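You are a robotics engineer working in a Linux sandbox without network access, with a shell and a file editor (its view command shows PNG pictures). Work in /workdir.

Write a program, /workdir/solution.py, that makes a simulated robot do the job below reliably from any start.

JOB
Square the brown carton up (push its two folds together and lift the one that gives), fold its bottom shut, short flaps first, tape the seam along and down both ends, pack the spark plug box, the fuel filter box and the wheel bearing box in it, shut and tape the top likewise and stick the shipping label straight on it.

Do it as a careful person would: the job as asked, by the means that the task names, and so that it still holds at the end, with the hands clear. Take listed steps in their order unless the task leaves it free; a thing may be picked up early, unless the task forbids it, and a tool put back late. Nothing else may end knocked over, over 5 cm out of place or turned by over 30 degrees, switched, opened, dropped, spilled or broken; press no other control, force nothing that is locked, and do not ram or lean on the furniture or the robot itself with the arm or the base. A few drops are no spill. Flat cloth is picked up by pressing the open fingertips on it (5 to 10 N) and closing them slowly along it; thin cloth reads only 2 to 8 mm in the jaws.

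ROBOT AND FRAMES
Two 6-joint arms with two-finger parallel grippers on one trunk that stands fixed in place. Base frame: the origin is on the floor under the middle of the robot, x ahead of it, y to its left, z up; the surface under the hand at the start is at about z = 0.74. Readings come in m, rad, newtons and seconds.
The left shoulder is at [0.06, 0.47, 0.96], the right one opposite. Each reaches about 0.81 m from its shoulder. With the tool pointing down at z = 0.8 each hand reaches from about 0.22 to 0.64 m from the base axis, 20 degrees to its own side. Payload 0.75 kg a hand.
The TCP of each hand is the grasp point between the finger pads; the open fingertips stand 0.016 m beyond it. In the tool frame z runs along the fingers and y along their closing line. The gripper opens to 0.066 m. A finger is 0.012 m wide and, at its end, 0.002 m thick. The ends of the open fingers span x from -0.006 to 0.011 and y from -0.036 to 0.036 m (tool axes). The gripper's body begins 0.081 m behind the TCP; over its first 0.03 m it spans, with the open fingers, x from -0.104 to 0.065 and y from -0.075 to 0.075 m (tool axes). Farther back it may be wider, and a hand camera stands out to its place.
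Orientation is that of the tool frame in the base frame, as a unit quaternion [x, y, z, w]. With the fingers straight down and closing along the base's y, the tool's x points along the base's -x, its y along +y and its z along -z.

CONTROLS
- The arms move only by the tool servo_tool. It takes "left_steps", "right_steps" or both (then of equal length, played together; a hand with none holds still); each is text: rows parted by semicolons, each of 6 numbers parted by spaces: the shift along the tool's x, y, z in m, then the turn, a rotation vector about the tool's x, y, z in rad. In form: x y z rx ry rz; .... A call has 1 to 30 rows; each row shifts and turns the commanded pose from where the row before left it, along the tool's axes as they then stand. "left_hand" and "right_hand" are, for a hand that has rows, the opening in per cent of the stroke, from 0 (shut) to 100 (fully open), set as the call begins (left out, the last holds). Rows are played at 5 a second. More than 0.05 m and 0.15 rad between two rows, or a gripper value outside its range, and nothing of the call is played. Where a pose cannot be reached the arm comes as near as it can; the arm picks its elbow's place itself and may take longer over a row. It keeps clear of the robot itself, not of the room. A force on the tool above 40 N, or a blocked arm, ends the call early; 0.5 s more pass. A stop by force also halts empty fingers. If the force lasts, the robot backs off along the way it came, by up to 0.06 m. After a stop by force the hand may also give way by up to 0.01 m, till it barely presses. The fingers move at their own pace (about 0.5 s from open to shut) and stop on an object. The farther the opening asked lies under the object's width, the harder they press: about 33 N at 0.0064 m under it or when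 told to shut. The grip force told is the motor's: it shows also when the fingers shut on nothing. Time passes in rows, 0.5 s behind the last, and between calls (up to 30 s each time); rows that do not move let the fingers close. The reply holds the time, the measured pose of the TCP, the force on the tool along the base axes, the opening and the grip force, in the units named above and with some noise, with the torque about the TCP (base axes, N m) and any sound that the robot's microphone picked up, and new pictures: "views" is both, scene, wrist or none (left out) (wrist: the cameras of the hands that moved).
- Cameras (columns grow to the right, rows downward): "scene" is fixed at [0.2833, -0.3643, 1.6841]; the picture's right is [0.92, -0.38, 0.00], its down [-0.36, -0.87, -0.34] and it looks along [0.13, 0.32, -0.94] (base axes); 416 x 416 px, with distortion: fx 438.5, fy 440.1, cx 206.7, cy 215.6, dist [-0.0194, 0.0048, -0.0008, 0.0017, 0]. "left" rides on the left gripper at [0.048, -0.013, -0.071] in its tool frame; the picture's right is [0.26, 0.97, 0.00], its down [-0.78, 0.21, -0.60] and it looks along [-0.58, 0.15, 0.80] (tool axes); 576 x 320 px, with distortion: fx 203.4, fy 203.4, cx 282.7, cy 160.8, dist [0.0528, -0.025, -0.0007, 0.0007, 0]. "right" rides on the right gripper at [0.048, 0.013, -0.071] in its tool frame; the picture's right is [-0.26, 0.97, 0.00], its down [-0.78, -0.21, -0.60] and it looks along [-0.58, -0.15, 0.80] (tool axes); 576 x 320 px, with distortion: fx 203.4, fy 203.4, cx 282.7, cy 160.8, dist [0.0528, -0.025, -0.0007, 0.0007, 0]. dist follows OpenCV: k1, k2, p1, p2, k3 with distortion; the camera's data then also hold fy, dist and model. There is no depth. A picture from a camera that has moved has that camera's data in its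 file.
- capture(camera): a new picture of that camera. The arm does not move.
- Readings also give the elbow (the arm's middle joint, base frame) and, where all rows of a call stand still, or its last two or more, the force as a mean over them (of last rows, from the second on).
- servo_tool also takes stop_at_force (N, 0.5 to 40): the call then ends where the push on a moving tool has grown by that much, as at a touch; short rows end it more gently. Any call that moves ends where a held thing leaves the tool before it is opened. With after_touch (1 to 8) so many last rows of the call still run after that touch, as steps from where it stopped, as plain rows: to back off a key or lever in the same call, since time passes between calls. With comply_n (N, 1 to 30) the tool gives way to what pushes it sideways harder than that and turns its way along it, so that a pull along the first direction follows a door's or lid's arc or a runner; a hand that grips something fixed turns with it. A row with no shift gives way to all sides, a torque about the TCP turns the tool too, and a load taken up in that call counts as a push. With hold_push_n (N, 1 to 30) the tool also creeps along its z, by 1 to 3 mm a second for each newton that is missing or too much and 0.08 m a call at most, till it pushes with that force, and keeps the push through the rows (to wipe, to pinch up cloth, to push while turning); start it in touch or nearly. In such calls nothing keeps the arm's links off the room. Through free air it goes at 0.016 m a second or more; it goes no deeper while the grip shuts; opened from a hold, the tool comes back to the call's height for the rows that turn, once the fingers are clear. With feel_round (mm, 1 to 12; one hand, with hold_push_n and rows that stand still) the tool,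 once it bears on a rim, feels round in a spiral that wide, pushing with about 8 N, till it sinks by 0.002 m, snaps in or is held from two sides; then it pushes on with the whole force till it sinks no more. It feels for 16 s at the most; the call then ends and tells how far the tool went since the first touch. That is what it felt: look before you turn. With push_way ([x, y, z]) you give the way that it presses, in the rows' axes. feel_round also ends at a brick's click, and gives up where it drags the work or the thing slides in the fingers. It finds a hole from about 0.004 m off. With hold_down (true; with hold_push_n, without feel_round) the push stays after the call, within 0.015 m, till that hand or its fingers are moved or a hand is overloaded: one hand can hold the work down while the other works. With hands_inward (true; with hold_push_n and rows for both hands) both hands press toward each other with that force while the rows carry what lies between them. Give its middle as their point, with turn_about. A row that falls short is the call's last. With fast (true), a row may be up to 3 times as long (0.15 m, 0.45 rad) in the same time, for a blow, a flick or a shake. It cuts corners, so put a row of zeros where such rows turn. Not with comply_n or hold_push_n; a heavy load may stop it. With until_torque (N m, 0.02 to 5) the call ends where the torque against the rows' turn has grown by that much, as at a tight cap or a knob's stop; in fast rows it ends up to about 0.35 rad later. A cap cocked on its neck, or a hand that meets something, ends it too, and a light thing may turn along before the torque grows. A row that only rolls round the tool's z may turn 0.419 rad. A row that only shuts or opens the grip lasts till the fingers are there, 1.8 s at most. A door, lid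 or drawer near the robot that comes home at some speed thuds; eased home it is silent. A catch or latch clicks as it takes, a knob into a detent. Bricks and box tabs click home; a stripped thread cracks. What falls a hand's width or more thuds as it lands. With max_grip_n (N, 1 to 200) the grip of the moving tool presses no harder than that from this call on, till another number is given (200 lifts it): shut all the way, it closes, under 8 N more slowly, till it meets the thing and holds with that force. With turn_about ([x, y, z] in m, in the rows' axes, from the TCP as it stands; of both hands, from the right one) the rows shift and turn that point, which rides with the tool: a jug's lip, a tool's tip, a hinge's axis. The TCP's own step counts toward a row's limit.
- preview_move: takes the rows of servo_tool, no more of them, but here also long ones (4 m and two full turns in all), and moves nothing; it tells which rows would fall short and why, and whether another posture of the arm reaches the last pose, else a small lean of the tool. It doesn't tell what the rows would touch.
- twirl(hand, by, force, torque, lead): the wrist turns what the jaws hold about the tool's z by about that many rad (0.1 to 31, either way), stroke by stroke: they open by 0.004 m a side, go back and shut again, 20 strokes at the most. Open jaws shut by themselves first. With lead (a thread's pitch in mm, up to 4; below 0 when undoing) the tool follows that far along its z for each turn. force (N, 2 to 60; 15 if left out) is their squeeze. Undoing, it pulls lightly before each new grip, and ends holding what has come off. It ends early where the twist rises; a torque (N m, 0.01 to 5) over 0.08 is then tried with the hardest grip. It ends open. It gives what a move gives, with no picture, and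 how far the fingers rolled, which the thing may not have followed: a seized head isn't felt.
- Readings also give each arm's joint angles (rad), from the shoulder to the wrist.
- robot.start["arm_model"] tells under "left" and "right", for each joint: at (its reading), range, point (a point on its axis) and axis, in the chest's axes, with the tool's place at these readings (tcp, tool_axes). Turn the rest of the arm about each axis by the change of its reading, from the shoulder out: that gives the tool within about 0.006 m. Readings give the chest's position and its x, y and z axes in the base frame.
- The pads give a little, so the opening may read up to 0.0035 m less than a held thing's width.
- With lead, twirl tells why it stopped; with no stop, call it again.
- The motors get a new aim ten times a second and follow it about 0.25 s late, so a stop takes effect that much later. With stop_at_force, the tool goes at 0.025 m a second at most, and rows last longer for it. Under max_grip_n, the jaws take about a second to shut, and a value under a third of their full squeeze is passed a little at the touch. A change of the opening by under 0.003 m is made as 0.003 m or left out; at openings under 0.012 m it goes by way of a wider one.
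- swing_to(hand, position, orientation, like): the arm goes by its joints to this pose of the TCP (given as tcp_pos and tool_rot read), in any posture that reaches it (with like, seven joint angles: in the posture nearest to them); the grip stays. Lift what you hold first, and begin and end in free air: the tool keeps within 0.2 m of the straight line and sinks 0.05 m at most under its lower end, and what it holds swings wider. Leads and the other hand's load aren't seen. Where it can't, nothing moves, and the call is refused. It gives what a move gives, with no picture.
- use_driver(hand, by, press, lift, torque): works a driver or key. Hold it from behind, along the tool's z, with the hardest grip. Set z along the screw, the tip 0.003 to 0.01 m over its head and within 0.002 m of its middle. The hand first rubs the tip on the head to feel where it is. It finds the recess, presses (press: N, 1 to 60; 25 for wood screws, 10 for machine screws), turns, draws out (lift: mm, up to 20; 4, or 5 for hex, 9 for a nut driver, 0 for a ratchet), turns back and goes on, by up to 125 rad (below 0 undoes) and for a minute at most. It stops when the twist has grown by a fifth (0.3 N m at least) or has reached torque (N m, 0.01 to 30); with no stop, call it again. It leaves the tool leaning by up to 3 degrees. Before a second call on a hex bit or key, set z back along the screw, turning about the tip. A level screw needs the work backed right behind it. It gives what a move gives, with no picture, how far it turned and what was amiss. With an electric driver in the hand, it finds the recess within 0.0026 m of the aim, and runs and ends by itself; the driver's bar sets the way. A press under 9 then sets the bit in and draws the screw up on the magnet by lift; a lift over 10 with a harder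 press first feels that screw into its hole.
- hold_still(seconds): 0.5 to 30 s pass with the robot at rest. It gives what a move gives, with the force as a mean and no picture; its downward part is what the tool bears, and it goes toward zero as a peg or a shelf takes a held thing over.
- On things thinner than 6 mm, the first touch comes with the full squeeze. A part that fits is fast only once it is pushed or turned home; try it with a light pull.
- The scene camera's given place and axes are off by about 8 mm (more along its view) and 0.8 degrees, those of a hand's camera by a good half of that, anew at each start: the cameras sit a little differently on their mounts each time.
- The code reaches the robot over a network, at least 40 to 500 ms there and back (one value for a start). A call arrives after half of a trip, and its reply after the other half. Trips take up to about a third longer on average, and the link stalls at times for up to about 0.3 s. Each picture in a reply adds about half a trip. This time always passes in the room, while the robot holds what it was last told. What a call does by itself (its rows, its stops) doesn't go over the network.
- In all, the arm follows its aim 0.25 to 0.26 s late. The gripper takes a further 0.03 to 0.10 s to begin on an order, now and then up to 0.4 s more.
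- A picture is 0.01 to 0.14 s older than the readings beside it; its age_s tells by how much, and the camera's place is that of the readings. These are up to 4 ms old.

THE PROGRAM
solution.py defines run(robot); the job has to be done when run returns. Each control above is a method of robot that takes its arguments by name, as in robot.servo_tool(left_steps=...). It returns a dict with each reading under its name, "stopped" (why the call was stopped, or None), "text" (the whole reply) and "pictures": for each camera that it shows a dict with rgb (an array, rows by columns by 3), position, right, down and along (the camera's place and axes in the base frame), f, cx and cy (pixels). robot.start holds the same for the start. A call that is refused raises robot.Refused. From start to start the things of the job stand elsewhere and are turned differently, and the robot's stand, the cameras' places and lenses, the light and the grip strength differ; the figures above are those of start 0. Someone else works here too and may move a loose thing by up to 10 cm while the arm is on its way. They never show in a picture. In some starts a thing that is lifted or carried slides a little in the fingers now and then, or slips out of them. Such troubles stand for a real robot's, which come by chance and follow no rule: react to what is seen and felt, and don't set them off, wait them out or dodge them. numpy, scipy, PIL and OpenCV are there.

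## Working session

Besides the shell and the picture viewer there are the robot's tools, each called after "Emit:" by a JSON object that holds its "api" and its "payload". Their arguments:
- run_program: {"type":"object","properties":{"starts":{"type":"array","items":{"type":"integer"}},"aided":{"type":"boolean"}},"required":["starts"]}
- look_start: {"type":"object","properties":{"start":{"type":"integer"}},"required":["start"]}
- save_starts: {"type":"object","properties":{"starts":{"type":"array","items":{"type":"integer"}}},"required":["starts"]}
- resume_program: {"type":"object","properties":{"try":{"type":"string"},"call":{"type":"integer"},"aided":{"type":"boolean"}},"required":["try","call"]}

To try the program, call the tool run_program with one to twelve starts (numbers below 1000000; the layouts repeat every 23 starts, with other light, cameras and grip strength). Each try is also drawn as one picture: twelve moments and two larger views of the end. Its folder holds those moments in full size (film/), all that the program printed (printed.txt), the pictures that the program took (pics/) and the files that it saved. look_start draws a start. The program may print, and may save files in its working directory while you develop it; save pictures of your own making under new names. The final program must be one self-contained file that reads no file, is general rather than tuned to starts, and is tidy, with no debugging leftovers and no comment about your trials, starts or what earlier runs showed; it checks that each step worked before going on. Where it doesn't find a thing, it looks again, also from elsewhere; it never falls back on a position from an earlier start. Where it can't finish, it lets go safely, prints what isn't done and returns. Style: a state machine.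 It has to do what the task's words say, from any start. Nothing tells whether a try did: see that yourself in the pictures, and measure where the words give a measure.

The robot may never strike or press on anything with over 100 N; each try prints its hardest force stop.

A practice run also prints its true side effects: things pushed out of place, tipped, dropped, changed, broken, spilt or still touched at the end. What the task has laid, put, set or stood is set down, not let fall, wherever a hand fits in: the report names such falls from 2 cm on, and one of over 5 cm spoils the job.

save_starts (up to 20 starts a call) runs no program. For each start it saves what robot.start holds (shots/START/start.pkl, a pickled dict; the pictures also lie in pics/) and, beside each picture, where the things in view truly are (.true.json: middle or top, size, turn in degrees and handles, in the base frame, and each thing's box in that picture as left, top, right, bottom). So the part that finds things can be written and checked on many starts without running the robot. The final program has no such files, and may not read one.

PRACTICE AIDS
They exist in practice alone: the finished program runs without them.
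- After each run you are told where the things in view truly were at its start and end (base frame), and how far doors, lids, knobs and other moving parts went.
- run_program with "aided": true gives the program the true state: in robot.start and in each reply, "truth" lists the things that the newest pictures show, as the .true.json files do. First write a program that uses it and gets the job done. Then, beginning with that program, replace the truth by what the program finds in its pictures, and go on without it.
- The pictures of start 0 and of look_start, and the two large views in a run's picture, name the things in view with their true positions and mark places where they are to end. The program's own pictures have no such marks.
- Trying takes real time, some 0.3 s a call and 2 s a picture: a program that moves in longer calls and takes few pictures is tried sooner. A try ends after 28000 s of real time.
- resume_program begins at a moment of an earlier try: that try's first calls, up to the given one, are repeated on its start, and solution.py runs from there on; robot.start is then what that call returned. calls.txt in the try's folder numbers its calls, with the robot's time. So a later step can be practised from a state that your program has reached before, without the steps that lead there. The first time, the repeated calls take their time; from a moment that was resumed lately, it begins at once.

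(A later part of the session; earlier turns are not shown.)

```bash
cd /workdir && cat src/p3_sight.py src/p4_things.py src/p5_cell.py
```

```text
# ---------------------------------------------------------------- models of things, and finding them in pictures

@lru_cache
def prism(sides):
    """Normals of the faces of a unit prism about z, and its edges: both ends and both faces."""
    angles = np.arange(sides) * 2 * math.pi / sides
    normals = np.vstack([[rz(a) @ X for a in angles], Z, -Z])
    corners = [rz(a) @ vec(1, math.tan(math.pi / sides), 0) for a in angles]
    edges = [edge for i, c in enumerate(corners) for edge in (
        (c - Z, c + Z, i, (i + 1) % sides), (corners[i - 1] + Z, c + Z, i, sides), (corners[i - 1] - Z, c - Z, i, sides + 1))]
    return (normals, *(np.array(column) for column in zip(*edges)))


class Solid:
    """A box, or a cylinder about its z, and the colours that it shows, the main one first."""

    def __init__(self, frame, half, colours=(), sides=4):
        self.frame, self.half, self.colours, self.sides = frame, np.asarray(half, float), colours, sides

    def placed(self, pose):
        return Solid(pose @ self.frame, self.half, self.colours, self.sides)

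    def distance(self, points):
        local = abs(self.frame.inv() @ points)
        if self.sides > 4:
            local[..., 0], local[..., 1] = np.hypot(local[..., 0], local[..., 1]), 0
        out = local - self.half
        return np.linalg.norm(np.maximum(out, 0), axis=-1) + np.minimum(out.max(-1), 0)

    def points(self, step):
        """Points all over the solid."""
        half = self.half * (0.7, 0.7, 1) if self.sides > 4 else self.half
        return self.frame @ lattice(-half, half, step)

    def hides(self, eye, points):
        normals = prism(self.sides)[0]
        start, end = ((self.frame.inv() @ p) / self.half @ normals.T for p in (eye, points))
        with np.errstate(divide="ignore", invalid="ignore"):
            reach = (1 - start) / (end - start)
        enters, leaves = np.where(end < start, reach, 0).max(1), np.where(end >= start, reach, 1).min(1)
        return (leaves - np.maximum(enters, 0)) * np.linalg.norm(points - eye, axis=1) > 0.0015

    def contour(self, eye, step):
        """Points of the outline as seen from the eye, and the way it runs there, in the solid's frame."""
        normals, start, end, first, second = prism(self.sides)
        facing = normals @ ((self.frame.inv() @ eye) / self.half) > 1
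        rim = facing[first] != facing[second]
        start, run = start[rim] * self.half, (end - start)[rim] * self.half
        length = np.linalg.norm(run, axis=1)
        counts = np.round(length / step).astype(int)
        which = np.repeat(np.arange(len(run)), counts)
        shares = (np.arange(len(which)) - (counts.cumsum() - counts)[which] + 0.5) / counts[which]
        return start[which] + run[which] * shares[:, None], (run / length[:, None])[which]


class Thing:
    """Something on the table or in a hand: solids in a frame that may be found anew."""

    spread = (0.02, 0.02, 0, 0, 0, 0.1)       # how far it may be off along and about each axis, then in its shape

    def __init__(self, name, parts, pose=None, step=0.005):
        self.name, self.fixed, self.pose, self.step = name, parts, pose or Pose(), step
        self.shape = np.zeros(0)
        self.hold = None                      # its pose in the frame of the tool that carries it

    def parts(self, shape):
        return self.fixed

    def moved(self, change, axes):
        """Pose and shape after a shift and turn along the axes and a change of the shape."""
        return (Pose(self.pose.p + axes @ change[:3], turn(axes @ change[3:6]) @ self.pose.R), self.shape + change[6:])

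    def built(self, pose, shape):
        return [part.placed(pose) for part in self.parts(shape)]

    @property
    def solids(self):
        return self.built(self.pose, self.shape)

    @property
    def middle(self):
        return np.mean([solid.frame.p for solid in self.solids], axis=0)

    @cached_property
    def cloud(self):
        return np.vstack([part.points(0.025) for part in self.parts(self.shape)])


class Outline:
    """Points on the visible outlines of solids in one view, with the edges that lie near each."""

    def __init__(self, view, solids, screens, step, reach, only=None):
        eye = view.pose.p
        chosen = [i for i, solid in enumerate(solids) if solid.colours and only in (None, i)]
        rims = [solids[i].contour(eye, step) for i in chosen]
        self.view, self.owner = view, np.repeat(chosen, [len(rim[0]) for rim in rims])
        self.local, runs = (np.vstack(part) for part in zip(*rims))
        points = self.points(solids)
        uv = view.project(points)
        along = view.project(self.points(solids, 0.001 * runs)) - uv
        seen = view.shows(uv) & (np.linalg.norm(along, axis=1) > 0.1)
        for solid in solids + screens:
            seen[seen] = ~solid.hides(eye, points[seen])
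        inward = view.project(self.points(solids, -0.01 * self.local))[seen] - uv[seen]
        self.owner, self.local, self.uv, along = self.owner[seen], self.local[seen], uv[seen], along[seen]
        along /= np.linalg.norm(along, axis=1, keepdims=True)
        self.out = along[:, ::-1] * (1, -1)
        self.out *= -np.sign((self.out * inward).sum(1))[:, None]
        self.places = self.weights = np.zeros((0, 1))
        self.clear = np.zeros(0, bool)
        if seen.any():
            self.search(solids, along, reach)

    def points(self, solids, shift=0.0):
        turns, places = (np.array([getattr(s.frame, part) for s in solids])[self.owner] for part in "Rp")
        return np.einsum("nij,nj->ni", turns, self.local + shift) + places

    def search(self, solids, along, reach):
        steps = np.arange(-reach - 3, reach + 4)
        line = self.uv[:, None] + self.out[:, None] * steps[:, None]
        slopes = np.stack([pick(image, line) for image in self.view.slopes], -1)
        across, lengthwise = (np.linalg.norm(np.einsum("nscd,nd->nsc", slopes, way), axis=2) for way in (self.out, along))
        before, peak, after = across[:, 2:-4], across[:, 3:-3], across[:, 4:-2]
        colours = pick(self.view.colours, line, cv2.INTER_NEAREST)
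        own = np.array([np.isin(np.arange(8), solid.colours) for solid in solids])[self.owner[:, None], colours]
        strength = np.clip((peak - 2 * lengthwise[:, 3:-3] - 0.01) / 0.05, 0, 1) * (peak > before) * (peak >= after)
        self.weights = (strength * own[:, :-6] * np.where(own[:, 6:], 0.5, 1.0)
                        * np.where(colours[:, 6:] == UNCLEAR, 0.3, 1.0))
        self.places = steps[3:-3] + 0.5 * (before - after) / np.minimum(before - 2 * peak + after, -1e-9) * (strength > 0)
        self.clear = (colours[:, [reach, reach + 6]] != UNCLEAR).all(1)

    def pull(self, blur):
        """How surely each point has an edge within about so many pixels, and how far out that lies."""
        odds = self.weights * np.exp(-0.5 * (self.places / blur) ** 2)
        total = odds.sum(1)
        return total / (total + 0.2), (odds * self.places).sum(1) / (total + 1e-9)


def refine(thing, views, screens, spread, axes=np.eye(3)):
    """Fits a thing's outline to the edges in the views; spread tells how far each figure may be off.

    Returns the share of the outline that has an edge, and the number of its points in clear view.
    """
    spread = np.r_[spread, np.zeros(6 + len(thing.shape) - len(spread))]
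    free, change = np.nonzero(spread)[0], np.zeros(len(spread))
    for blur in np.geomspace(max(6.0, 1000 * thing.step), 1.2, 11):
        solids = thing.built(*thing.moved(change, axes))
        varied = [thing.built(*thing.moved(change + 1e-4 * np.eye(len(spread))[i], axes)) for i in free]
        H, g = np.diag(spread[free] ** -2.0), -change[free] / spread[free] ** 2
        found = count = 0
        for view in views:
            line = Outline(view, solids, screens, thing.step, math.ceil(2.5 * blur))
            if not len(line.uv):
                continue
            sure, offset = line.pull(blur)
            J = np.column_stack([((view.project(line.points(s)) - line.uv) * line.out).sum(1) for s in varied]) / 1e-4
            H += J.T @ (J * sure[:, None]) * 0.1 / blur
            g += J.T @ (sure * offset) * 0.1 / blur
            found, count = found + (sure[line.clear] > 0.4).sum(), count + line.clear.sum()
        change[free] += np.linalg.solve(H, g) * (1.5 if blur > 2 else 1.0)
    thing.pose, thing.shape = thing.moved(change, axes)
    return found / max(count, 1), count


def votes(solids, views, step, poses, against=1.0):
    """For each pose, how well the colours in the views agree with the solids standing there: -1 to 1."""
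    turns, places = np.array([pose.R for pose in poses]), np.array([pose.p for pose in poses])
    total, count = np.zeros(len(poses)), 0
    for solid in solids:
        if not solid.colours:
            continue
        worth = np.float32([0, -1, -1, -0.3, -0.3, -0.3, -0.3, -0.3]) * against
        worth[list(solid.colours[1:])], worth[solid.colours[0]] = 0, 1
        inner = Solid(solid.frame, np.maximum(solid.half - 0.003, 0), sides=solid.sides).points(step)
        points = np.einsum("pij,nj->pni", turns, inner) + places[:, None]
        for view in views:
            total += worth[pick(view.colours, view.project(points).reshape(len(poses), -1, 2), cv2.INTER_NEAREST)].sum(1)
            count += len(inner)
    return total / count


def seek(thing, views, reach, swing):
    """Puts a thing where its colours are, within a reach and a turn about the upright from where it was."""
    rng = np.random.default_rng(0)
    parts, span = thing.parts(thing.shape), vec(reach, reach, swing)
    trials = rng.uniform(-span, span, (2500, 3))
    for against, blur in ((0, 0.15), (0.3, 0.08), (1, 0.04), (1, 0.02), (1, 0.0)):
        poses = [Pose(thing.pose.p + (x, y, 0), rz(yaw) @ thing.pose.R) for x, y, yaw in trials]
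        best = np.argsort(-votes(parts, views, 5 * thing.step, poses, against))[:15]
        trials = np.vstack([trials[best], np.repeat(trials[best], 25, 0) + rng.normal(0, blur * span, (375, 3))])
    thing.pose = poses[best[0]]


# ---------------------------------------------------------------- the things of the job

CARD = (TAN, ORANGE, WHITE)
END, SIDE, SHEET = 0.1115, 0.077, 0.00175        # middles of the carton's end and side walls; half the card's thickness
SHORT_HINGE, LONG_HINGE, FLAP = 0.0465, 0.0505, 0.075
LID = LONG_HINGE + SHEET                         # outer face of the shut long flaps
NEAR, FAR, LEFT, RIGHT = range(1, 5)             # where the upper flaps' angles stand in the carton's shape


class Carton(Thing):
    """The squared carton: x runs along the seam, z toward the end that is being worked on.

    Its shape is the shear, then the inward angles of the four upper and of the four lower flaps.
    """

    def __init__(self, pose):
        super().__init__("carton", None, pose, 0.008)
        self.shape = np.zeros(9)

    def parts(self, shape):
        shear = shape[0]
        across = SIDE * (rz(shear) @ Y)
        walls = ((-END * X, math.pi + shear, SIDE, SHORT_HINGE), (END * X, shear, SIDE, SHORT_HINGE),
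                 (across, math.pi / 2, END, LONG_HINGE), (-across, -math.pi / 2, END, LONG_HINGE))
        walls = [(Pose(middle, rz(yaw)), width, hinge) for middle, yaw, width, hinge in walls]
        parts = [Solid(wall, (SHEET, width + SHEET, hinge), CARD) for wall, width, hinge in walls]
        for up, angles in ((1, shape[1:5]), (-1, shape[5:])):
            for (wall, width, hinge), angle in zip(walls, angles):
                frame = wall @ Pose(up * hinge * Z, ry(-up * angle)) @ Pose(up * FLAP / 2 * Z)
                parts.append(Solid(frame, (SHEET, width - 0.0045, FLAP / 2), CARD))
        return parts

    def stood(self, place, pitch):
        """Its pose when it is tipped about its y by the pitch and just touches the table at the place."""
        R = place.R @ ry(pitch * DEG)
        depth = -min((part.points(1.0) @ R[2]).min() for part in self.parts(self.shape))
        return Pose((*place.p[:2], TABLE + depth), R)


def make_tube(crease):
    """The opened carton as it springs back while it lies on an end wall that starts from this crease."""
    rise = 74 * DEG
    tube = Carton(crease @ Pose(END * (rx(rise) @ Y) - SIDE * Y + SHEET * Z, rx(rise - 90 * DEG) @ ry(-90 * DEG)))
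    tube.shape[0] = rise - 90 * DEG
    return tube


def make_flat_carton(place):
    return Thing("flat carton", [Solid(Pose(0.0055 * Z), (0.1245, 0.1825, 0.004), CARD)], flat(*place, TABLE), 0.012)


def make_box(name, size, colours):
    return Thing(name, [Solid(Pose(), vec(*size) / 2, colours)], Pose((0, 0, BOARD_TOP + size[2] / 2)), 0.003)


def make_gun():
    """The tape gun: its frame lies in the roller, x away from the handle, y toward the roll, z along the roller."""
    parts = [Solid(Pose((-0.23, 0.033, 0)), (0.065, 0.0105, 0.018), (RED,)),
             Solid(Pose((-0.106, 0.06, 0)), (0.036, 0.036, 0.0245), (RED,), 24),
             Solid(Pose((-0.106, 0.06, 0)), (0.053, 0.053, 0.024), (ORANGE, RED), 24),
             Solid(Pose(), (0.012, 0.012, 0.027), sides=12),
             Solid(Pose((-0.08, 0.03, -0.027)), (0.09, 0.03, 0.002))]
    return Thing("tape gun", parts, Pose((0, 0, BOARD_TOP + 0.029)), 0.005)


def make_label():
    return Thing("label", [Solid(Pose(), (0.057, 0.038, 0.0002), (WHITE,))], Pose((0, 0, BOARD_TOP + 0.075)), 0.005)


def make_leaflet():
    """The leaflet on its stand; its frame lies in its lower edge."""
    sheet = Pose(R=ry(30 * DEG)) @ Pose(0.152 * Z)
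    return Thing("leaflet", [Solid(sheet, (0.001, 0.21, 0.152), (WHITE, TAN))], Pose((0, 0, TABLE)), 0.015)


def block(name, place, size):
    """A plain box that stands at the place and only has to be kept clear of."""
    return Thing(name, [Solid(Pose(size[2] / 2 * Z), vec(*size) / 2)], place)


# ---------------------------------------------------------------- free moves and looks

EYES_FAR = ((-0.10, 0.26, 0.22), (0.06, 0.27, 0.22), (-0.2, 0.14, 0.25))
EYES_NEAR = ((-0.07, -0.03, 0.17), (0.03, -0.08, 0.18), (-0.12, 0.06, 0.24))


class Cell(Body):
    """The robot with a model of what stands round it. It plans free moves and keeps track of things."""

    MARGIN = 0.02

    def __init__(self, robot):
        super().__init__(robot)
        self.both = (self.left, self.right)
        self.table = block("table", flat(0.7, 0, 0, TABLE - 0.1), (0.9, 1.6, 0.1))
        self.things = [self.table, block("stand", flat(0, 0, 0, TABLE), (0.34, 1.4, 0.095))]
        self.things += [block("shoulder", Pose(arm.shoulder - (0.03, 0, 0.13)), (0.17, 0.17, 0.2)) for arm in self.both]

    def obstacles(self, *spared):
        return [solid for thing in self.things if thing not in spared and not thing.hold for solid in thing.solids]

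    @staticmethod
    def clearance(arm, postures, solids, width=None):
        """Distance between the arm and the nearest solid, in each posture."""
        bulks = [arm.bulk(q, width) for q in postures]
        points, radii = np.array([bulk[0] for bulk in bulks]), bulks[0][1]
        least = np.full(len(points), 0.1)
        for solid in solids:
            near = (solid.distance(points[:, ::7]) - radii[::7]).min(1) < least + 0.06
            if near.any():
                least[near] = np.minimum(least[near], (solid.distance(points[near]) - radii).min(1))
        return least

    def apart(self, postures):
        """Distance between the two arms in each row; postures maps the arms that move to as many rows."""
        count = len(next(iter(postures.values())))
        gaps = []
        for pair in zip(*(postures.get(arm, [arm.goal] * count) for arm in self.both)):
            (a, ra), (b, rb) = (arm.bulk(q) for arm, q in zip(self.both, pair))
            gaps.append((cdist(a, b) - ra[:, None] - rb).min() if a[:, 1].min() - b[:, 1].max() < 0.1 else 0.1)
        return np.array(gaps)

    def route(self, arm, goal, alone):
        """Postures that lead the arm to the goal through free air, or None. Alone, it also avoids the other arm."""
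        solids = self.obstacles()

        def free(postures):
            gaps = self.clearance(arm, postures, solids)
            return np.minimum(gaps, self.apart({arm: postures}) - 0.015) if alone else gaps

        def ways_out(q):
            pose, wrist = arm.fk(q), 1 if q[4] > 0 else -1
            home = unit((arm.shoulder - pose.p) * (1, 1, 0))
            poses = [pose.back(0.07)] + [pose.shifted(up * Z + out * home) for up, out in
                                         ((0.07, 0), (0.05, 0.07), (0.13, 0.03), (0.12, 0.12), (0.2, 0.08))]
            return [[]] + [[arm.ik(p, wrist)] for p in poses if arm.room(p, wrist) > 0.03]

        needed = min(self.MARGIN, *(free([arm.goal, goal]) - 0.002))
        checked = {}

        def passable(a, b):
            key = a.tobytes() + b.tobytes()
            if key not in checked:
                count = 2 + int(max(abs(b - a).max() / 0.15, abs(b - a)[:3].max() / 0.04))
                checked[key] = free(np.linspace(a, b, count)).min() >= needed
            return checked[key]

        middles = ([], [REST], [np.r_[REST[:3], goal[3:]]], [np.r_[REST[:3], arm.goal[3:]], np.r_[REST[:3], goal[3:]]])
        routes = [[arm.goal, *a, *m, *b, goal] for a in ways_out(arm.goal) for m in middles for b in ways_out(goal)]
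        routes.sort(key=lambda stops: (abs(np.diff(stops, axis=0)) * (3, 3, 3, 1, 1, 1)).max(1).sum() + 0.1 * len(stops))
        return next((stops[1:] for stops in routes if all(map(passable, stops, stops[1:]))), None)

    def travel(self, goals, **options):
        """Brings arms to postures through free air, together where they keep clear of each other."""
        routes = {arm: self.route(arm, q, len(goals) == 1) for arm, q in goals.items()}
        if None in routes.values():
            raise Trouble("no free way was found for an arm")
        if len(goals) > 1:
            gaps = self.apart(self.paced(routes))
            if gaps.min() < min(0.035, gaps[0] - 0.003, gaps[-1] - 0.003):
                self.travel({self.left: REST})
                for arm in (self.right, self.left):
                    self.travel({arm: goals[arm]}, **{k: v for k, v in options.items() if k.startswith(arm.name)})
                return
        self.sweep(routes, **options)
        for arm, q in goals.items():
            if abs(arm.q - q).max() > 0.2:
                self.swing(arm, q)

    @staticmethod
    def take(arm, thing, hold):
        arm.held, thing.hold = thing, hold

    @staticmethod
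    def leave(arm, place):
        arm.held.pose, arm.held.hold = place, None
        arm.held, arm.load, arm.probe = None, Arm.load, Arm.probe

    def anchor(self, *arms):
        for arm in arms:
            arm.drift = np.zeros(6)
            self.swing(arm, arm.goal)

    def vantage(self, arm, eye, target):
        """The nearest free posture that puts the hand's camera at the eye and the target above its fingers, or None."""
        postures = []
        for roll, wrist in itertools.product(np.arange(0, 360, 20) * DEG, (1, -1)):
            pose = Pose(eye, aim(target - eye, vec(1, 0.01, 0.02)) @ rz(roll) @ rx(-0.25)) @ arm.seat.inv()
            if arm.room(pose, wrist) > 0.15:
                postures.append(arm.ik(pose, wrist))
        postures.sort(key=lambda q: abs(q - arm.goal).max())
        solids = self.obstacles()
        return next((q for q in postures if self.clearance(arm, [q], solids)[0] > 0.035), None)

    def views(self, *arms):
        """Pictures from the scene camera and from these hands."""
        return [self.look(camera) for camera in ["scene"] + [arm.name for arm in arms]]

    def look_at(self, target, offset, arms):
        """Pictures of a place; the offset tells where the left camera stands from it, and is mirrored for the right."""
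        goals = {arm: self.vantage(arm, target + np.multiply(offset, (1, arm.side, 1)), target) for arm in arms}
        goals = {arm: q for arm, q in goals.items() if q is not None}
        if goals:
            self.travel(goals)
        return self.views(*goals)

    def fit(self, thing, views, spread=None, axes=np.eye(3)):
        """Fits a thing to the views and tells whether they show it there. If not, it stays as it was thought to be."""
        before = thing.pose, thing.shape
        share, count = refine(thing, views, self.obstacles(thing, self.table), spread or thing.spread, axes)
        if count >= 25 and share > 0.45:
            return True
        thing.pose, thing.shape = before
        return False

    def spot(self, thing, views, reach, swing):
        """Searches the views for a thing, round the place where it was thought to be."""
        before = thing.pose
        seek(thing, views, reach, swing)
        if self.fit(thing, views):
            return True
        thing.pose = before
        return False

    def find(self, thing, arms, reach=0.13, swing=0.7):
        """Looks at a thing, from one side after the other until it is found. Returns the views that show it."""
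        for offset in EYES_FAR if thing.step > 0.006 else EYES_NEAR:
            views = self.look_at(thing.middle, offset, arms)
            if self.fit(thing, views) or self.spot(thing, views, reach, swing):
                return views
        raise Trouble(f"the {thing.name} was not found")

    def approach(self, thing, poses, wrist, **options):
        """Brings hands to poses that hang on where a thing is, and follows it if it has been moved meanwhile."""
        for _ in range(4):
            goals = {arm: arm.posture(pose, wrist) for arm, pose in poses().items()}
            self.travel(goals, **options)
            self.anchor(*goals)
            self.settle(*goals)
            before = thing.pose
            if not self.fit(thing, self.views(*goals)):
                self.find(thing, list(goals))
            elif np.less(before.gap(thing.pose), (0.008, 0.08)).all():
                return
        raise Trouble(f"the {thing.name} is not where it was seen")
```

```bash
cd /workdir && cat src/p6_grips.py src/p7_carton.py
```

```text
# ---------------------------------------------------------------- where the hands go; angles in degrees
# A function that takes a side (1 left, -1 right) gives the tool's pose and the force that it exerts there.

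def sin(degrees):
    return math.sin(degrees * DEG)


def cos(degrees):
    return math.cos(degrees * DEG)


def slant(heading, tilt):
    """Fingers that point down and are tilted toward the heading."""
    return rz(heading * DEG) @ ry(-tilt * DEG) @ DOWN


def corner_at(point, R, x=0.004):
    """Tool pose that puts the fingertips at the point; x picks their far edge (-0.002), middle or camera edge (0.01)."""
    return Pose(point - R @ vec(x, 0, TIP), R)


def resting(point, R, normal=Z):
    """Tool pose whose fingertips rest on a surface at the point."""
    return corner_at(point + normal * (abs(normal @ R) @ (0.006, 0.001, 0)), R)


def fork(side, frame, y, z, tilt, force=0.0, down=0.0):
    """Open fingers that stand against a fold of the carton."""
    pose = corner_at(vec(0, y, max(z, 0.012 * sin(tilt))), slant(-90 * side, tilt), -0.002)
    return frame @ pose, -side * force * frame.R[:, 1] - down * Z


def forks_on_folds(side, frame, opening, rise, crease, left_tilt, right_tilt, force, low):
    """The tube stands on a crease, is opened so far, and its long lower wall has risen so far from the table."""
    spread, lifted = 0.0025 * sin(opening / 2), opening - rise
    if side > 0:
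        return fork(1, frame, crease + 0.22 * cos(rise) + spread, 0.22 * sin(rise) + 0.001 - low, left_tilt, force,
                    (3 + force / 4) * (rise < 1))
    return fork(-1, frame, crease - 0.148 * cos(lifted) - spread, max(0.15 * sin(lifted) - 0.001 - low, 0.011),
                right_tilt, force)


def dragging(side, frame, lift=0.0, force=0.0):
    """Open fingers on top of the flat carton."""
    return frame @ resting(vec(0, side * 0.11, 0.007 + lift), slant(-90 * side, 15)), -force * Z


def skew(side, K):
    """How far the right hand stays behind the carton's turn, to spare its reach."""
    return -0.7 * math.atan2(-K.R[0, 1], K.R[1, 1]) if side < 0 else 0.0


def palm(side, K, lean, force=0.0, out=0.0):
    """Fingertips against a long wall; they grip the card only while they point no more than a little downward."""
    normal, above = K.R @ (side * Y), K.R @ ry(lean * DEG) @ Z
    tilt = math.asin(min(sin(25), 0.2 / max(0.01, above[2]))) / DEG
    R = rz(skew(side, K)) @ aim(-(normal * cos(tilt) + above * sin(tilt)), -above)
    return tip_at(K.p + normal * (SIDE + 0.0015 + out + 0.002 * sin(tilt)), R), -force * normal


def splaying(side, K, angle, load=1.0):
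    """Shut fingers that bend a long flap outward."""
    radius, tilt = 0.058, np.interp(angle, (30, 115), (33, 18 if side > 0 else 33))
    way, normal = vec(0, side * sin(angle), cos(angle)), vec(0, -side * cos(angle), sin(angle))
    gap = SHEET + (FLAP - radius) * max(0.0, math.tan((tilt + 16 - angle) * DEG))
    point = vec(0, side * SIDE, LONG_HINGE) + radius * way + gap * normal
    return K @ corner_at(point, slant(-90 * side + skew(side, K) / DEG, tilt), 0.01), -load * 0.25 / radius * K.R @ normal


def folding_short(side, K, angle, load=1.0):
    """Shut fingers that fold a short flap inward: the left hand the far one."""
    radius = np.interp(angle, (30, 90, 146), (0.06, 0.05, 0.04))
    way, normal = vec(-side * sin(angle), 0, cos(angle)), vec(side * cos(angle), 0, sin(angle))
    gap = SHEET + (FLAP - radius) * math.tan(max(0, 19 - angle) * DEG) + 0.002 * abs(cos(angle)) + 0.003 * sin(angle)
    point = vec(side * END, 0, SHORT_HINGE) + radius * way + gap * normal
    return K @ corner_at(point, slant(-90 * side, 25)), -load * 0.22 / radius * K.R @ normal


def folding_long(side, K, angle, load=1.0, radius=0.057):
    """Shut fingers that fold a long flap inward."""
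    way, normal = vec(0, -side * sin(angle), cos(angle)), vec(0, side * cos(angle), sin(angle))
    R = slant(-78 - K.yaw / DEG, 45) if side > 0 else slant(57, 50)
    point = vec(0.03, side * SIDE, LONG_HINGE) + radius * way + SHEET * normal
    return K @ resting(point, R, normal), -load * 4.3 * K.R @ normal


def straddling(K, y=0.0, lift=0.0):
    """The right hand's open fingers across the seam, one on each long flap; the one on the left flap may be lifted."""
    R = slant(57, 50)
    across = unit(np.cross(R[:, 1] * np.sign(R[0, 1]), Z))
    return K @ resting(vec(0.03, y, LID + lift / 2), turn(-across * lift / STROKE) @ R)


def holding_side(K):
    """The right hand's open fingers on the right long flap, clear of the tape."""
    return K @ resting(vec(-0.02, -0.06, LID), slant(90, 50))


GUN_MASS, GUN_CENTRE = 0.38, vec(-0.115, 0.05, 0)
GUN_GRIP = tip_at(vec(-0.19, 0.033, -0.014), DOWN @ rz(math.pi))       # the tool's pose in the gun's frame
ROLLER = 0.012


def about(point, R):
    return Pose(point - R @ point, R)


def grasping(G):
    """Fingers round the handle of the gun that lies at G, a little rolled to keep the forearm off its stop."""
    return (G @ about(vec(0, 0.033, 0), rx(-10 * DEG)) @ GUN_GRIP).shifted(-0.001 * Z)


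def rolled(G, angle, lift=0.0):
    """The gun that lay at G, rolled up onto the rim of its roll, and turned there to spare the wrist."""
    rim, swing = vec(-0.106, 0.113, -0.027), max(0.0, 14 * DEG - G.yaw) * np.clip((angle - 30) / 55, 0, 1)
    return (G @ about(rim, rz(swing) @ rx(-angle * DEG))).shifted(lift * Z)


def gun_over(K, x, z, lean):
    """The gun with its roller across the seam, and its handle leaning from the upright toward the far end."""
    return K @ Pose((x, 0, z), ry(lean * DEG) @ np.column_stack([-Z, -X, Y]))


def taping(hold, K, x, z, lean, forward=0.0, up=0.0):
    """The tool's pose that puts the roller there while it exerts these forces; the wrist's roll gives under them."""
    G, force = gun_over(K, x, z, lean), K.R @ vec(forward, 0, up)
    tool = G @ hold.inv()
    twist = (np.cross(G.p - tool.p, force) + np.cross(G @ GUN_CENTRE - tool.p, 9.81 * GUN_MASS * Z)) @ tool.R[:, 2]
    return tool @ Pose(R=rz(2.5 * DEG * twist)), force


def pinching(B, height, heading, lean, along):
    """Fingers round the top of a box whose middle is at B."""
    return B @ Pose(R=rz(heading * DEG)) @ corner_at(vec(along, 0, height / 2 - 0.011), slant(0, lean))


def nipping(F, x, z, y=0.0):
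    """Fingers above and below a label whose frame is F; its x points to its free end."""
    return F @ corner_at(vec(x, y, z), ry(22 * DEG) @ aim(X, Y))


# ---------------------------------------------------------------- squaring, turning and folding the carton

LANE = flat(0.43, 0.025, 0, TABLE)                # where the carton is opened and tumbled
WORK = {"bottom": flat(0.40, 0.02, 30 * DEG, TABLE), "top": flat(0.42, -0.025, 43 * DEG, TABLE)}
STANDING_SPREAD = (0.02, 0.02, 0, 0, 0, 0.1, 0.02, 0.2, 0.2, 0.2, 0.2)
LYING_SPREAD = (0.02, 0.02, 0.003, 0.08, 0, 0.1, 0.08)

# Stations of forks_on_folds. The tube is opened well past square, as it springs back, and then rolled onto an end wall.
OPENING = np.array([(8, 0, -0.035, 12, 2, 21, 0), (14, 0, -0.035, 13, 3, 16, 0), (22, 0, -0.035, 15, 4, 10, 0),
                    (30, 0, -0.035, 17, 6, 7, 0), (45, 4, -0.044, 22, 8, 4, 0), (60, 11, -0.052, 27, 8, 3, 0),
                    (90, 22, -0.09, 36, 8, 3, 0), (115, 35, -0.11, 44, 12, 3, 0), (130, 41, -0.12, 50, 16, 3, 0),
                    (140, 45, -0.13, 54, 20, 3, 0), (120, 45, -0.097, 45, 28, 2, 0.003),
                    (105, 50, -0.047, 35, 32, 1.5, 0.006), (95, 58, 0.003, 30, 38, 1, 0.008),
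                    (88, 70, 0.043, 28, 42, 0.5, 0.008), (84, 81, 0.068, 28, 42, 0, 0.008)])
FORK_TRIES = ((12, 1, 22), (9, 6, 25), (15, 6, 25))   # tilts of the left and right fingers, and push
SQUEEZE, LIFT = 14.0, 0.015


class Folder(Cell):
    """The states that work on the carton itself. Each returns the name of the next."""

    blank = carton = spares_board = None
    end = "bottom"
    attempt = 0                                   # how often the present state has failed

    def fork_room(self, place):
        """How much room the hands have at the folds of a flat carton that lies at the place."""
        gaps = []
        for arm, tilt, spared in zip(self.both, FORK_TRIES[0], (None, self.spares_board)):
            poses = [fork(arm.side, place, arm.side * 0.19, 0, tilt)[0], forks_on_folds(arm.side, place, *OPENING[4])[0]]
            if min(arm.room(pose, 1) for pose in poses) < 0.15:
                return -1.0
            solids = self.obstacles(self.blank, self.table, spared)
            gaps += [self.clearance(arm, [arm.ik(pose, 1) for pose in poses], solids, STROKE).min()]
        return min(gaps)

    def best_place(self):
        """The place near by that leaves most room at the folds, and that the flat carton can be slid to."""
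        now, outline = self.blank.pose, lattice((-0.126, -0.185, 0.003), (0.126, 0.185, 0.003))
        solids = self.obstacles(self.blank, self.table)

        def gaps(place):
            return np.array([solid.distance((place @ outline) * (1, 1, 0) + solid.frame.p[2] * Z).min() for solid in solids])

        def worth(place):
            shift, swing = now.gap(place)
            return min(self.fork_room(place), 0.012) - 0.03 * shift - 0.004 * swing - 0.02 * abs(place.p[0] - 0.45)

        allowed = np.minimum(gaps(now) - 0.001, 0.003)
        places = [flat(x, y, yaw * DEG, TABLE) for x in (0.42, 0.45, 0.48)
                  for y in now.p[1] + np.arange(-0.06, 0.061, 0.006) for yaw in range(-20, 21, 5)]
        for place in sorted(places, key=worth, reverse=True):
            if all((gaps(now.toward(place, t)) > allowed).all() for t in (0.25, 0.5, 0.75, 1)):
                return place
        return now

    def make_room(self):
        """Slides the flat carton along the table if the fingers cannot get behind both of its folds."""
        blank, hands = self.blank, self.both
        if self.fork_room(blank.pose) > 0.003:
            return "square"
        self.approach(blank, lambda: {arm: dragging(arm.side, blank.pose, 0.05)[0] for arm in hands}, 1,
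                      left_hand=100, right_hand=100)
        start, goal = blank.pose, self.best_place()
        self.follow(hands, dragging, [(start, 0.01)], speed=0.08)
        self.follow(hands, dragging, [(start,)], speed=0.02)
        self.press({arm: -9 * Z for arm in hands})
        self.follow(hands, dragging, [(start.toward(goal, t), 0, 9) for t in (0.25, 0.5, 0.75, 1)], speed=0.04, spin=0.2)
        self.press({arm: 0 * Z for arm in hands})
        self.follow(hands, dragging, [(goal, 0.05)], speed=0.08)
        blank.pose = goal
        self.find(blank, hands)
        return "make_room"

    def square(self):
        """Pushes the two folds together, lifts the right one, and leaves the opened tube on an end wall."""
        blank, hands = self.blank, self.both
        left_tilt, right_tilt, push = FORK_TRIES[self.attempt % len(FORK_TRIES)]

        def beside(side, out, left_up, right_up, force=0.0, down=0.0):
            if side > 0:
                return fork(1, blank.pose, out, left_up, left_tilt, force, down)
            return fork(-1, blank.pose, -out, right_up, right_tilt, force)

        self.approach(blank, lambda: {arm: beside(arm.side, 0.193, 0.05, 0.05)[0] for arm in hands}, 1,
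                      left_hand=100, right_hand=100)
        if self.fork_room(blank.pose) < 0:
            return "make_room"
        tips = beside(-1, 0.191, 0, 0.002)[0] @ finger_points(STROKE)
        low = 0.002 if self.spares_board.solids[0].distance(tips).min() > 0.002 else 0.007
        self.follow(hands, beside, [(0.193, 0.016, 0.016)], speed=0.08)
        self.settle(*hands)
        self.follow(hands, beside, [(0.191, 0, low)], speed=0.03)
        self.press({self.left: -7 * Z}, 3)
        self.follow(hands, beside, [(0.1835, -0.0015, low, 0, 4)], speed=0.02)
        self.press({arm: beside(arm.side, 0.1835, 0, low, push, 9)[1] for arm in hands})
        self.expect(hands, 0.009, "the fingers slid over a fold of the flat carton")
        self.follow(hands, beside, [(0.1835, -0.0015, 0.016, push, 9)], speed=0.01)
        self.expect(hands, 0.009, "the fold was not lifted")
        start, stations = blank.pose, np.column_stack([OPENING, np.interp(range(len(OPENING)), (4, 8), (0, 1))])
        for first, last in ((0, 3), (3, 5), (5, 9), (9, 14)):
            fine = np.vstack([np.linspace(stations[i], stations[i + 1], 3, endpoint=False) for i in range(first, last)]
                             + [stations[last]])
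            self.follow(hands, forks_on_folds, [(start.toward(LANE, s[-1]), *s[:-1]) for s in fine],
                        speed=0.04 if last < 6 else 0.06)
            self.expect(hands, 0.012, "the carton did not open between the hands")
        self.move({self.left: [self.left.target.shifted(d) for d in (0.03 * Y, vec(0, 0.09, 0.03))],
                   self.right: [self.right.target.shifted(d) for d in (vec(0, -0.02, 0.01), vec(0, -0.06, 0.15))]}, speed=0.08)
        self.carton = make_tube(LANE @ Pose((OPENING[-1, 2] - 0.01) * Y))
        self.carton.spread = LYING_SPREAD
        self.things[self.things.index(blank)] = self.carton
        self.find(self.carton, hands)
        return "stand_up"

    def footing(self):
        """Where the carton is on the table; for a lying one that leans, where it will be once it is squared."""
        K = self.carton.pose
        middle = K.p - 0.75 * END * K.R[2, 0] * K.R[:, 0]
        return flat(*middle[:2], math.atan2(-K.R[0, 1], K.R[1, 1]), TABLE)

    def carry(self, pitch, stops, lean):
        """Takes the carton between the hands as it lies at the pitch, and tips and turns it through the stops.

        Each stop is a place and a pitch. The lean turns the fingers about the line between the hands.
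        """
        carton, hands = self.carton, self.both
        above = 0.032 * (self.end == "top")
        wide = 0.025 + END * abs(math.sin(carton.shape[0])) * (pitch != 0)

        def holding(side, place, pitch, lift=0.0, force=0.0, out=0.0):
            return palm(side, carton.stood(place, pitch).shifted(lift * Z) @ Pose(above * Z), lean, force, out)

        self.approach(carton, lambda: {arm: holding(arm.side, self.footing(), pitch, out=wide + 0.01)[0] for arm in hands},
                      -1, left_hand=100, right_hand=0)
        start = (self.footing(), pitch)
        carton.shape[0] = 0
        self.follow(hands, holding, [start], speed=0.03)
        self.press({arm: holding(arm.side, *start, 0, SQUEEZE)[1] for arm in hands})
        self.expect(hands, 0.012, "the carton is not between the hands")
        self.follow(hands, holding, [(*start, LIFT, SQUEEZE)], speed=0.04)
        for (a, first), (b, last) in zip([start, *stops], stops):
            self.follow(hands, holding, [(a.toward(b, t), first + t * (last - first), LIFT, SQUEEZE)
                                         for t in np.linspace(0.1, 1, 10)], speed=0.08, spin=0.4)
            carton.pose = carton.stood(b, last)
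            self.expect(hands, 0.012, "the carton slipped from between the hands")
        self.follow(hands, holding, [(*stops[-1], -0.001, SQUEEZE)], speed=0.02)
        self.press({arm: 0 * Z for arm in hands})
        self.follow(hands, holding, [(*stops[-1], 0, 0, 0.03)], speed=0.03)

    def stand_up(self):
        """Stands the lying carton up, with the end that points toward the robot on top."""
        self.carry(-90, [(LANE, -10), (WORK[self.end], 0)], 15)
        self.carton.spread = STANDING_SPREAD
        self.find(self.carton, self.both)
        return "place"

    def place(self):
        """Sets the standing carton right if it is not square or not where the arms can work on it."""
        shift, swing = self.footing().gap(WORK[self.end])
        if shift < 0.012 and swing < 4 * DEG and abs(self.carton.shape[0]) < 3 * DEG:
            return "splay"
        self.carry(0, [(WORK[self.end], 0)], 0)
        self.find(self.carton, self.both)
        return "place"

    def lay_down(self):
        """Tips the carton, whose bottom is taped, away from the robot, so that its top points toward it."""
        carton = self.carton
        self.carry(0, [(LANE, 10), (LANE, 90)], -15)
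        carton.pose, carton.spread = carton.stood(LANE, 90) @ Pose(R=ry(math.pi)), LYING_SPREAD
        carton.shape = np.r_[np.zeros(5), np.full(4, 90 * DEG)]
        self.end = "top"
        self.find(carton, self.both)
        return "stand_up"

    def flaps(self, *which):
        return self.carton.shape[list(which)] / DEG

    def bend(self, grip, stations, speed=0.04, within=0.011):
        """Leads both hands along the arcs of two flaps."""
        self.follow(self.both, grip, [(self.carton.pose, *np.atleast_1d(station)) for station in stations], speed=speed)
        self.expect(self.both, within, "a flap does not give")

    def rise(self, height):
        self.move({arm: arm.target.shifted(height * Z) for arm in self.both})

    def splay(self):
        """Bends the long flaps outward, so that the hands have room over the opening."""
        carton, hands = self.carton, self.both
        self.approach(carton, lambda: {arm: splaying(arm.side, carton.pose, -3)[0].shifted(0.045 * Z) for arm in hands}, 1,
                      left_hand=0, right_hand=0)
        self.bend(splaying, [(-3, 0)], 0.06)
        self.settle(*hands)
        self.bend(splaying, (5, 15, 30, 45, 60, 75, 90, 105, 115))
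        self.pause(2)
        self.bend(splaying, [(angle, 0) for angle in (90, 65, 45, 25)], 0.06)
        self.rise(0.06)
        carton.shape[[LEFT, RIGHT]] = -62 * DEG
        self.find(carton, hands)
        if self.flaps(LEFT, RIGHT).max() > -45:
            raise Trouble("the long flaps did not stay open")
        return "fold_short" if self.end == "bottom" else "pack"

    def fold_short(self):
        """Folds both short flaps deep into the carton, so that they spring back no farther than level."""
        carton, hands = self.carton, self.both
        self.approach(carton, lambda: {arm: folding_short(arm.side, carton.pose, -10)[0].shifted(0.045 * Z) for arm in hands},
                      1, left_hand=0, right_hand=0)
        self.bend(folding_short, [(-10, 0)], 0.08)
        self.settle(*hands)
        for angles in ((0, 15, 30, 45, 60), (75, 90, 105), (120, 135, 146, 156)):
            self.bend(folding_short, angles)
        self.pause(2.5)
        self.bend(folding_short, [(angle, 0) for angle in (120, 90, 55)], 0.05)
        self.rise(0.04)
        carton.shape[[NEAR, FAR]] = 88 * DEG
        self.find(carton, hands)
        if self.flaps(NEAR, FAR).min() < 76:
            raise Trouble("the short flaps did not stay down")
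        return "fold_long"

    def fold_long(self):
        """Folds the long flaps over the short ones and leaves the right hand on both."""
        carton, (left, right) = self.carton, self.both
        first = self.flaps(LEFT, RIGHT).min() - 20
        self.approach(carton, lambda: {arm: folding_long(arm.side, carton.pose, first, 0, 0.097)[0].shifted(0.075 * Z)
                                       for arm in self.both}, 1, left_hand=0, right_hand=0)
        self.bend(folding_long, [(first, 0, 0.097)], 0.1)
        self.settle(left, right)
        self.bend(folding_long, [(first + 7, 0.3, 0.06), *np.linspace(first + 22, 90, 9)], within=0.012)
        K = carton.pose
        carton.shape[1:5] = 90 * DEG
        self.move({right: straddling(K, -0.015, 0.008)}, speed=0.005, right_hand=100)
        self.move({right: [straddling(K, -0.003, 0.008), straddling(K)]}, speed=0.02)
        self.press({right: -18 * Z, left: 0 * Z})
        self.move({left: left.target.back(0.1).shifted(0.05 * Z)}, left_hand=100)
        self.expect([right], 0.009, "the long flaps are not down")
        self.find(carton, [left])
        if self.flaps(LEFT, RIGHT).min() < 80:
            raise Trouble("a long flap got away from the fingers")
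        return "fetch_gun"
```

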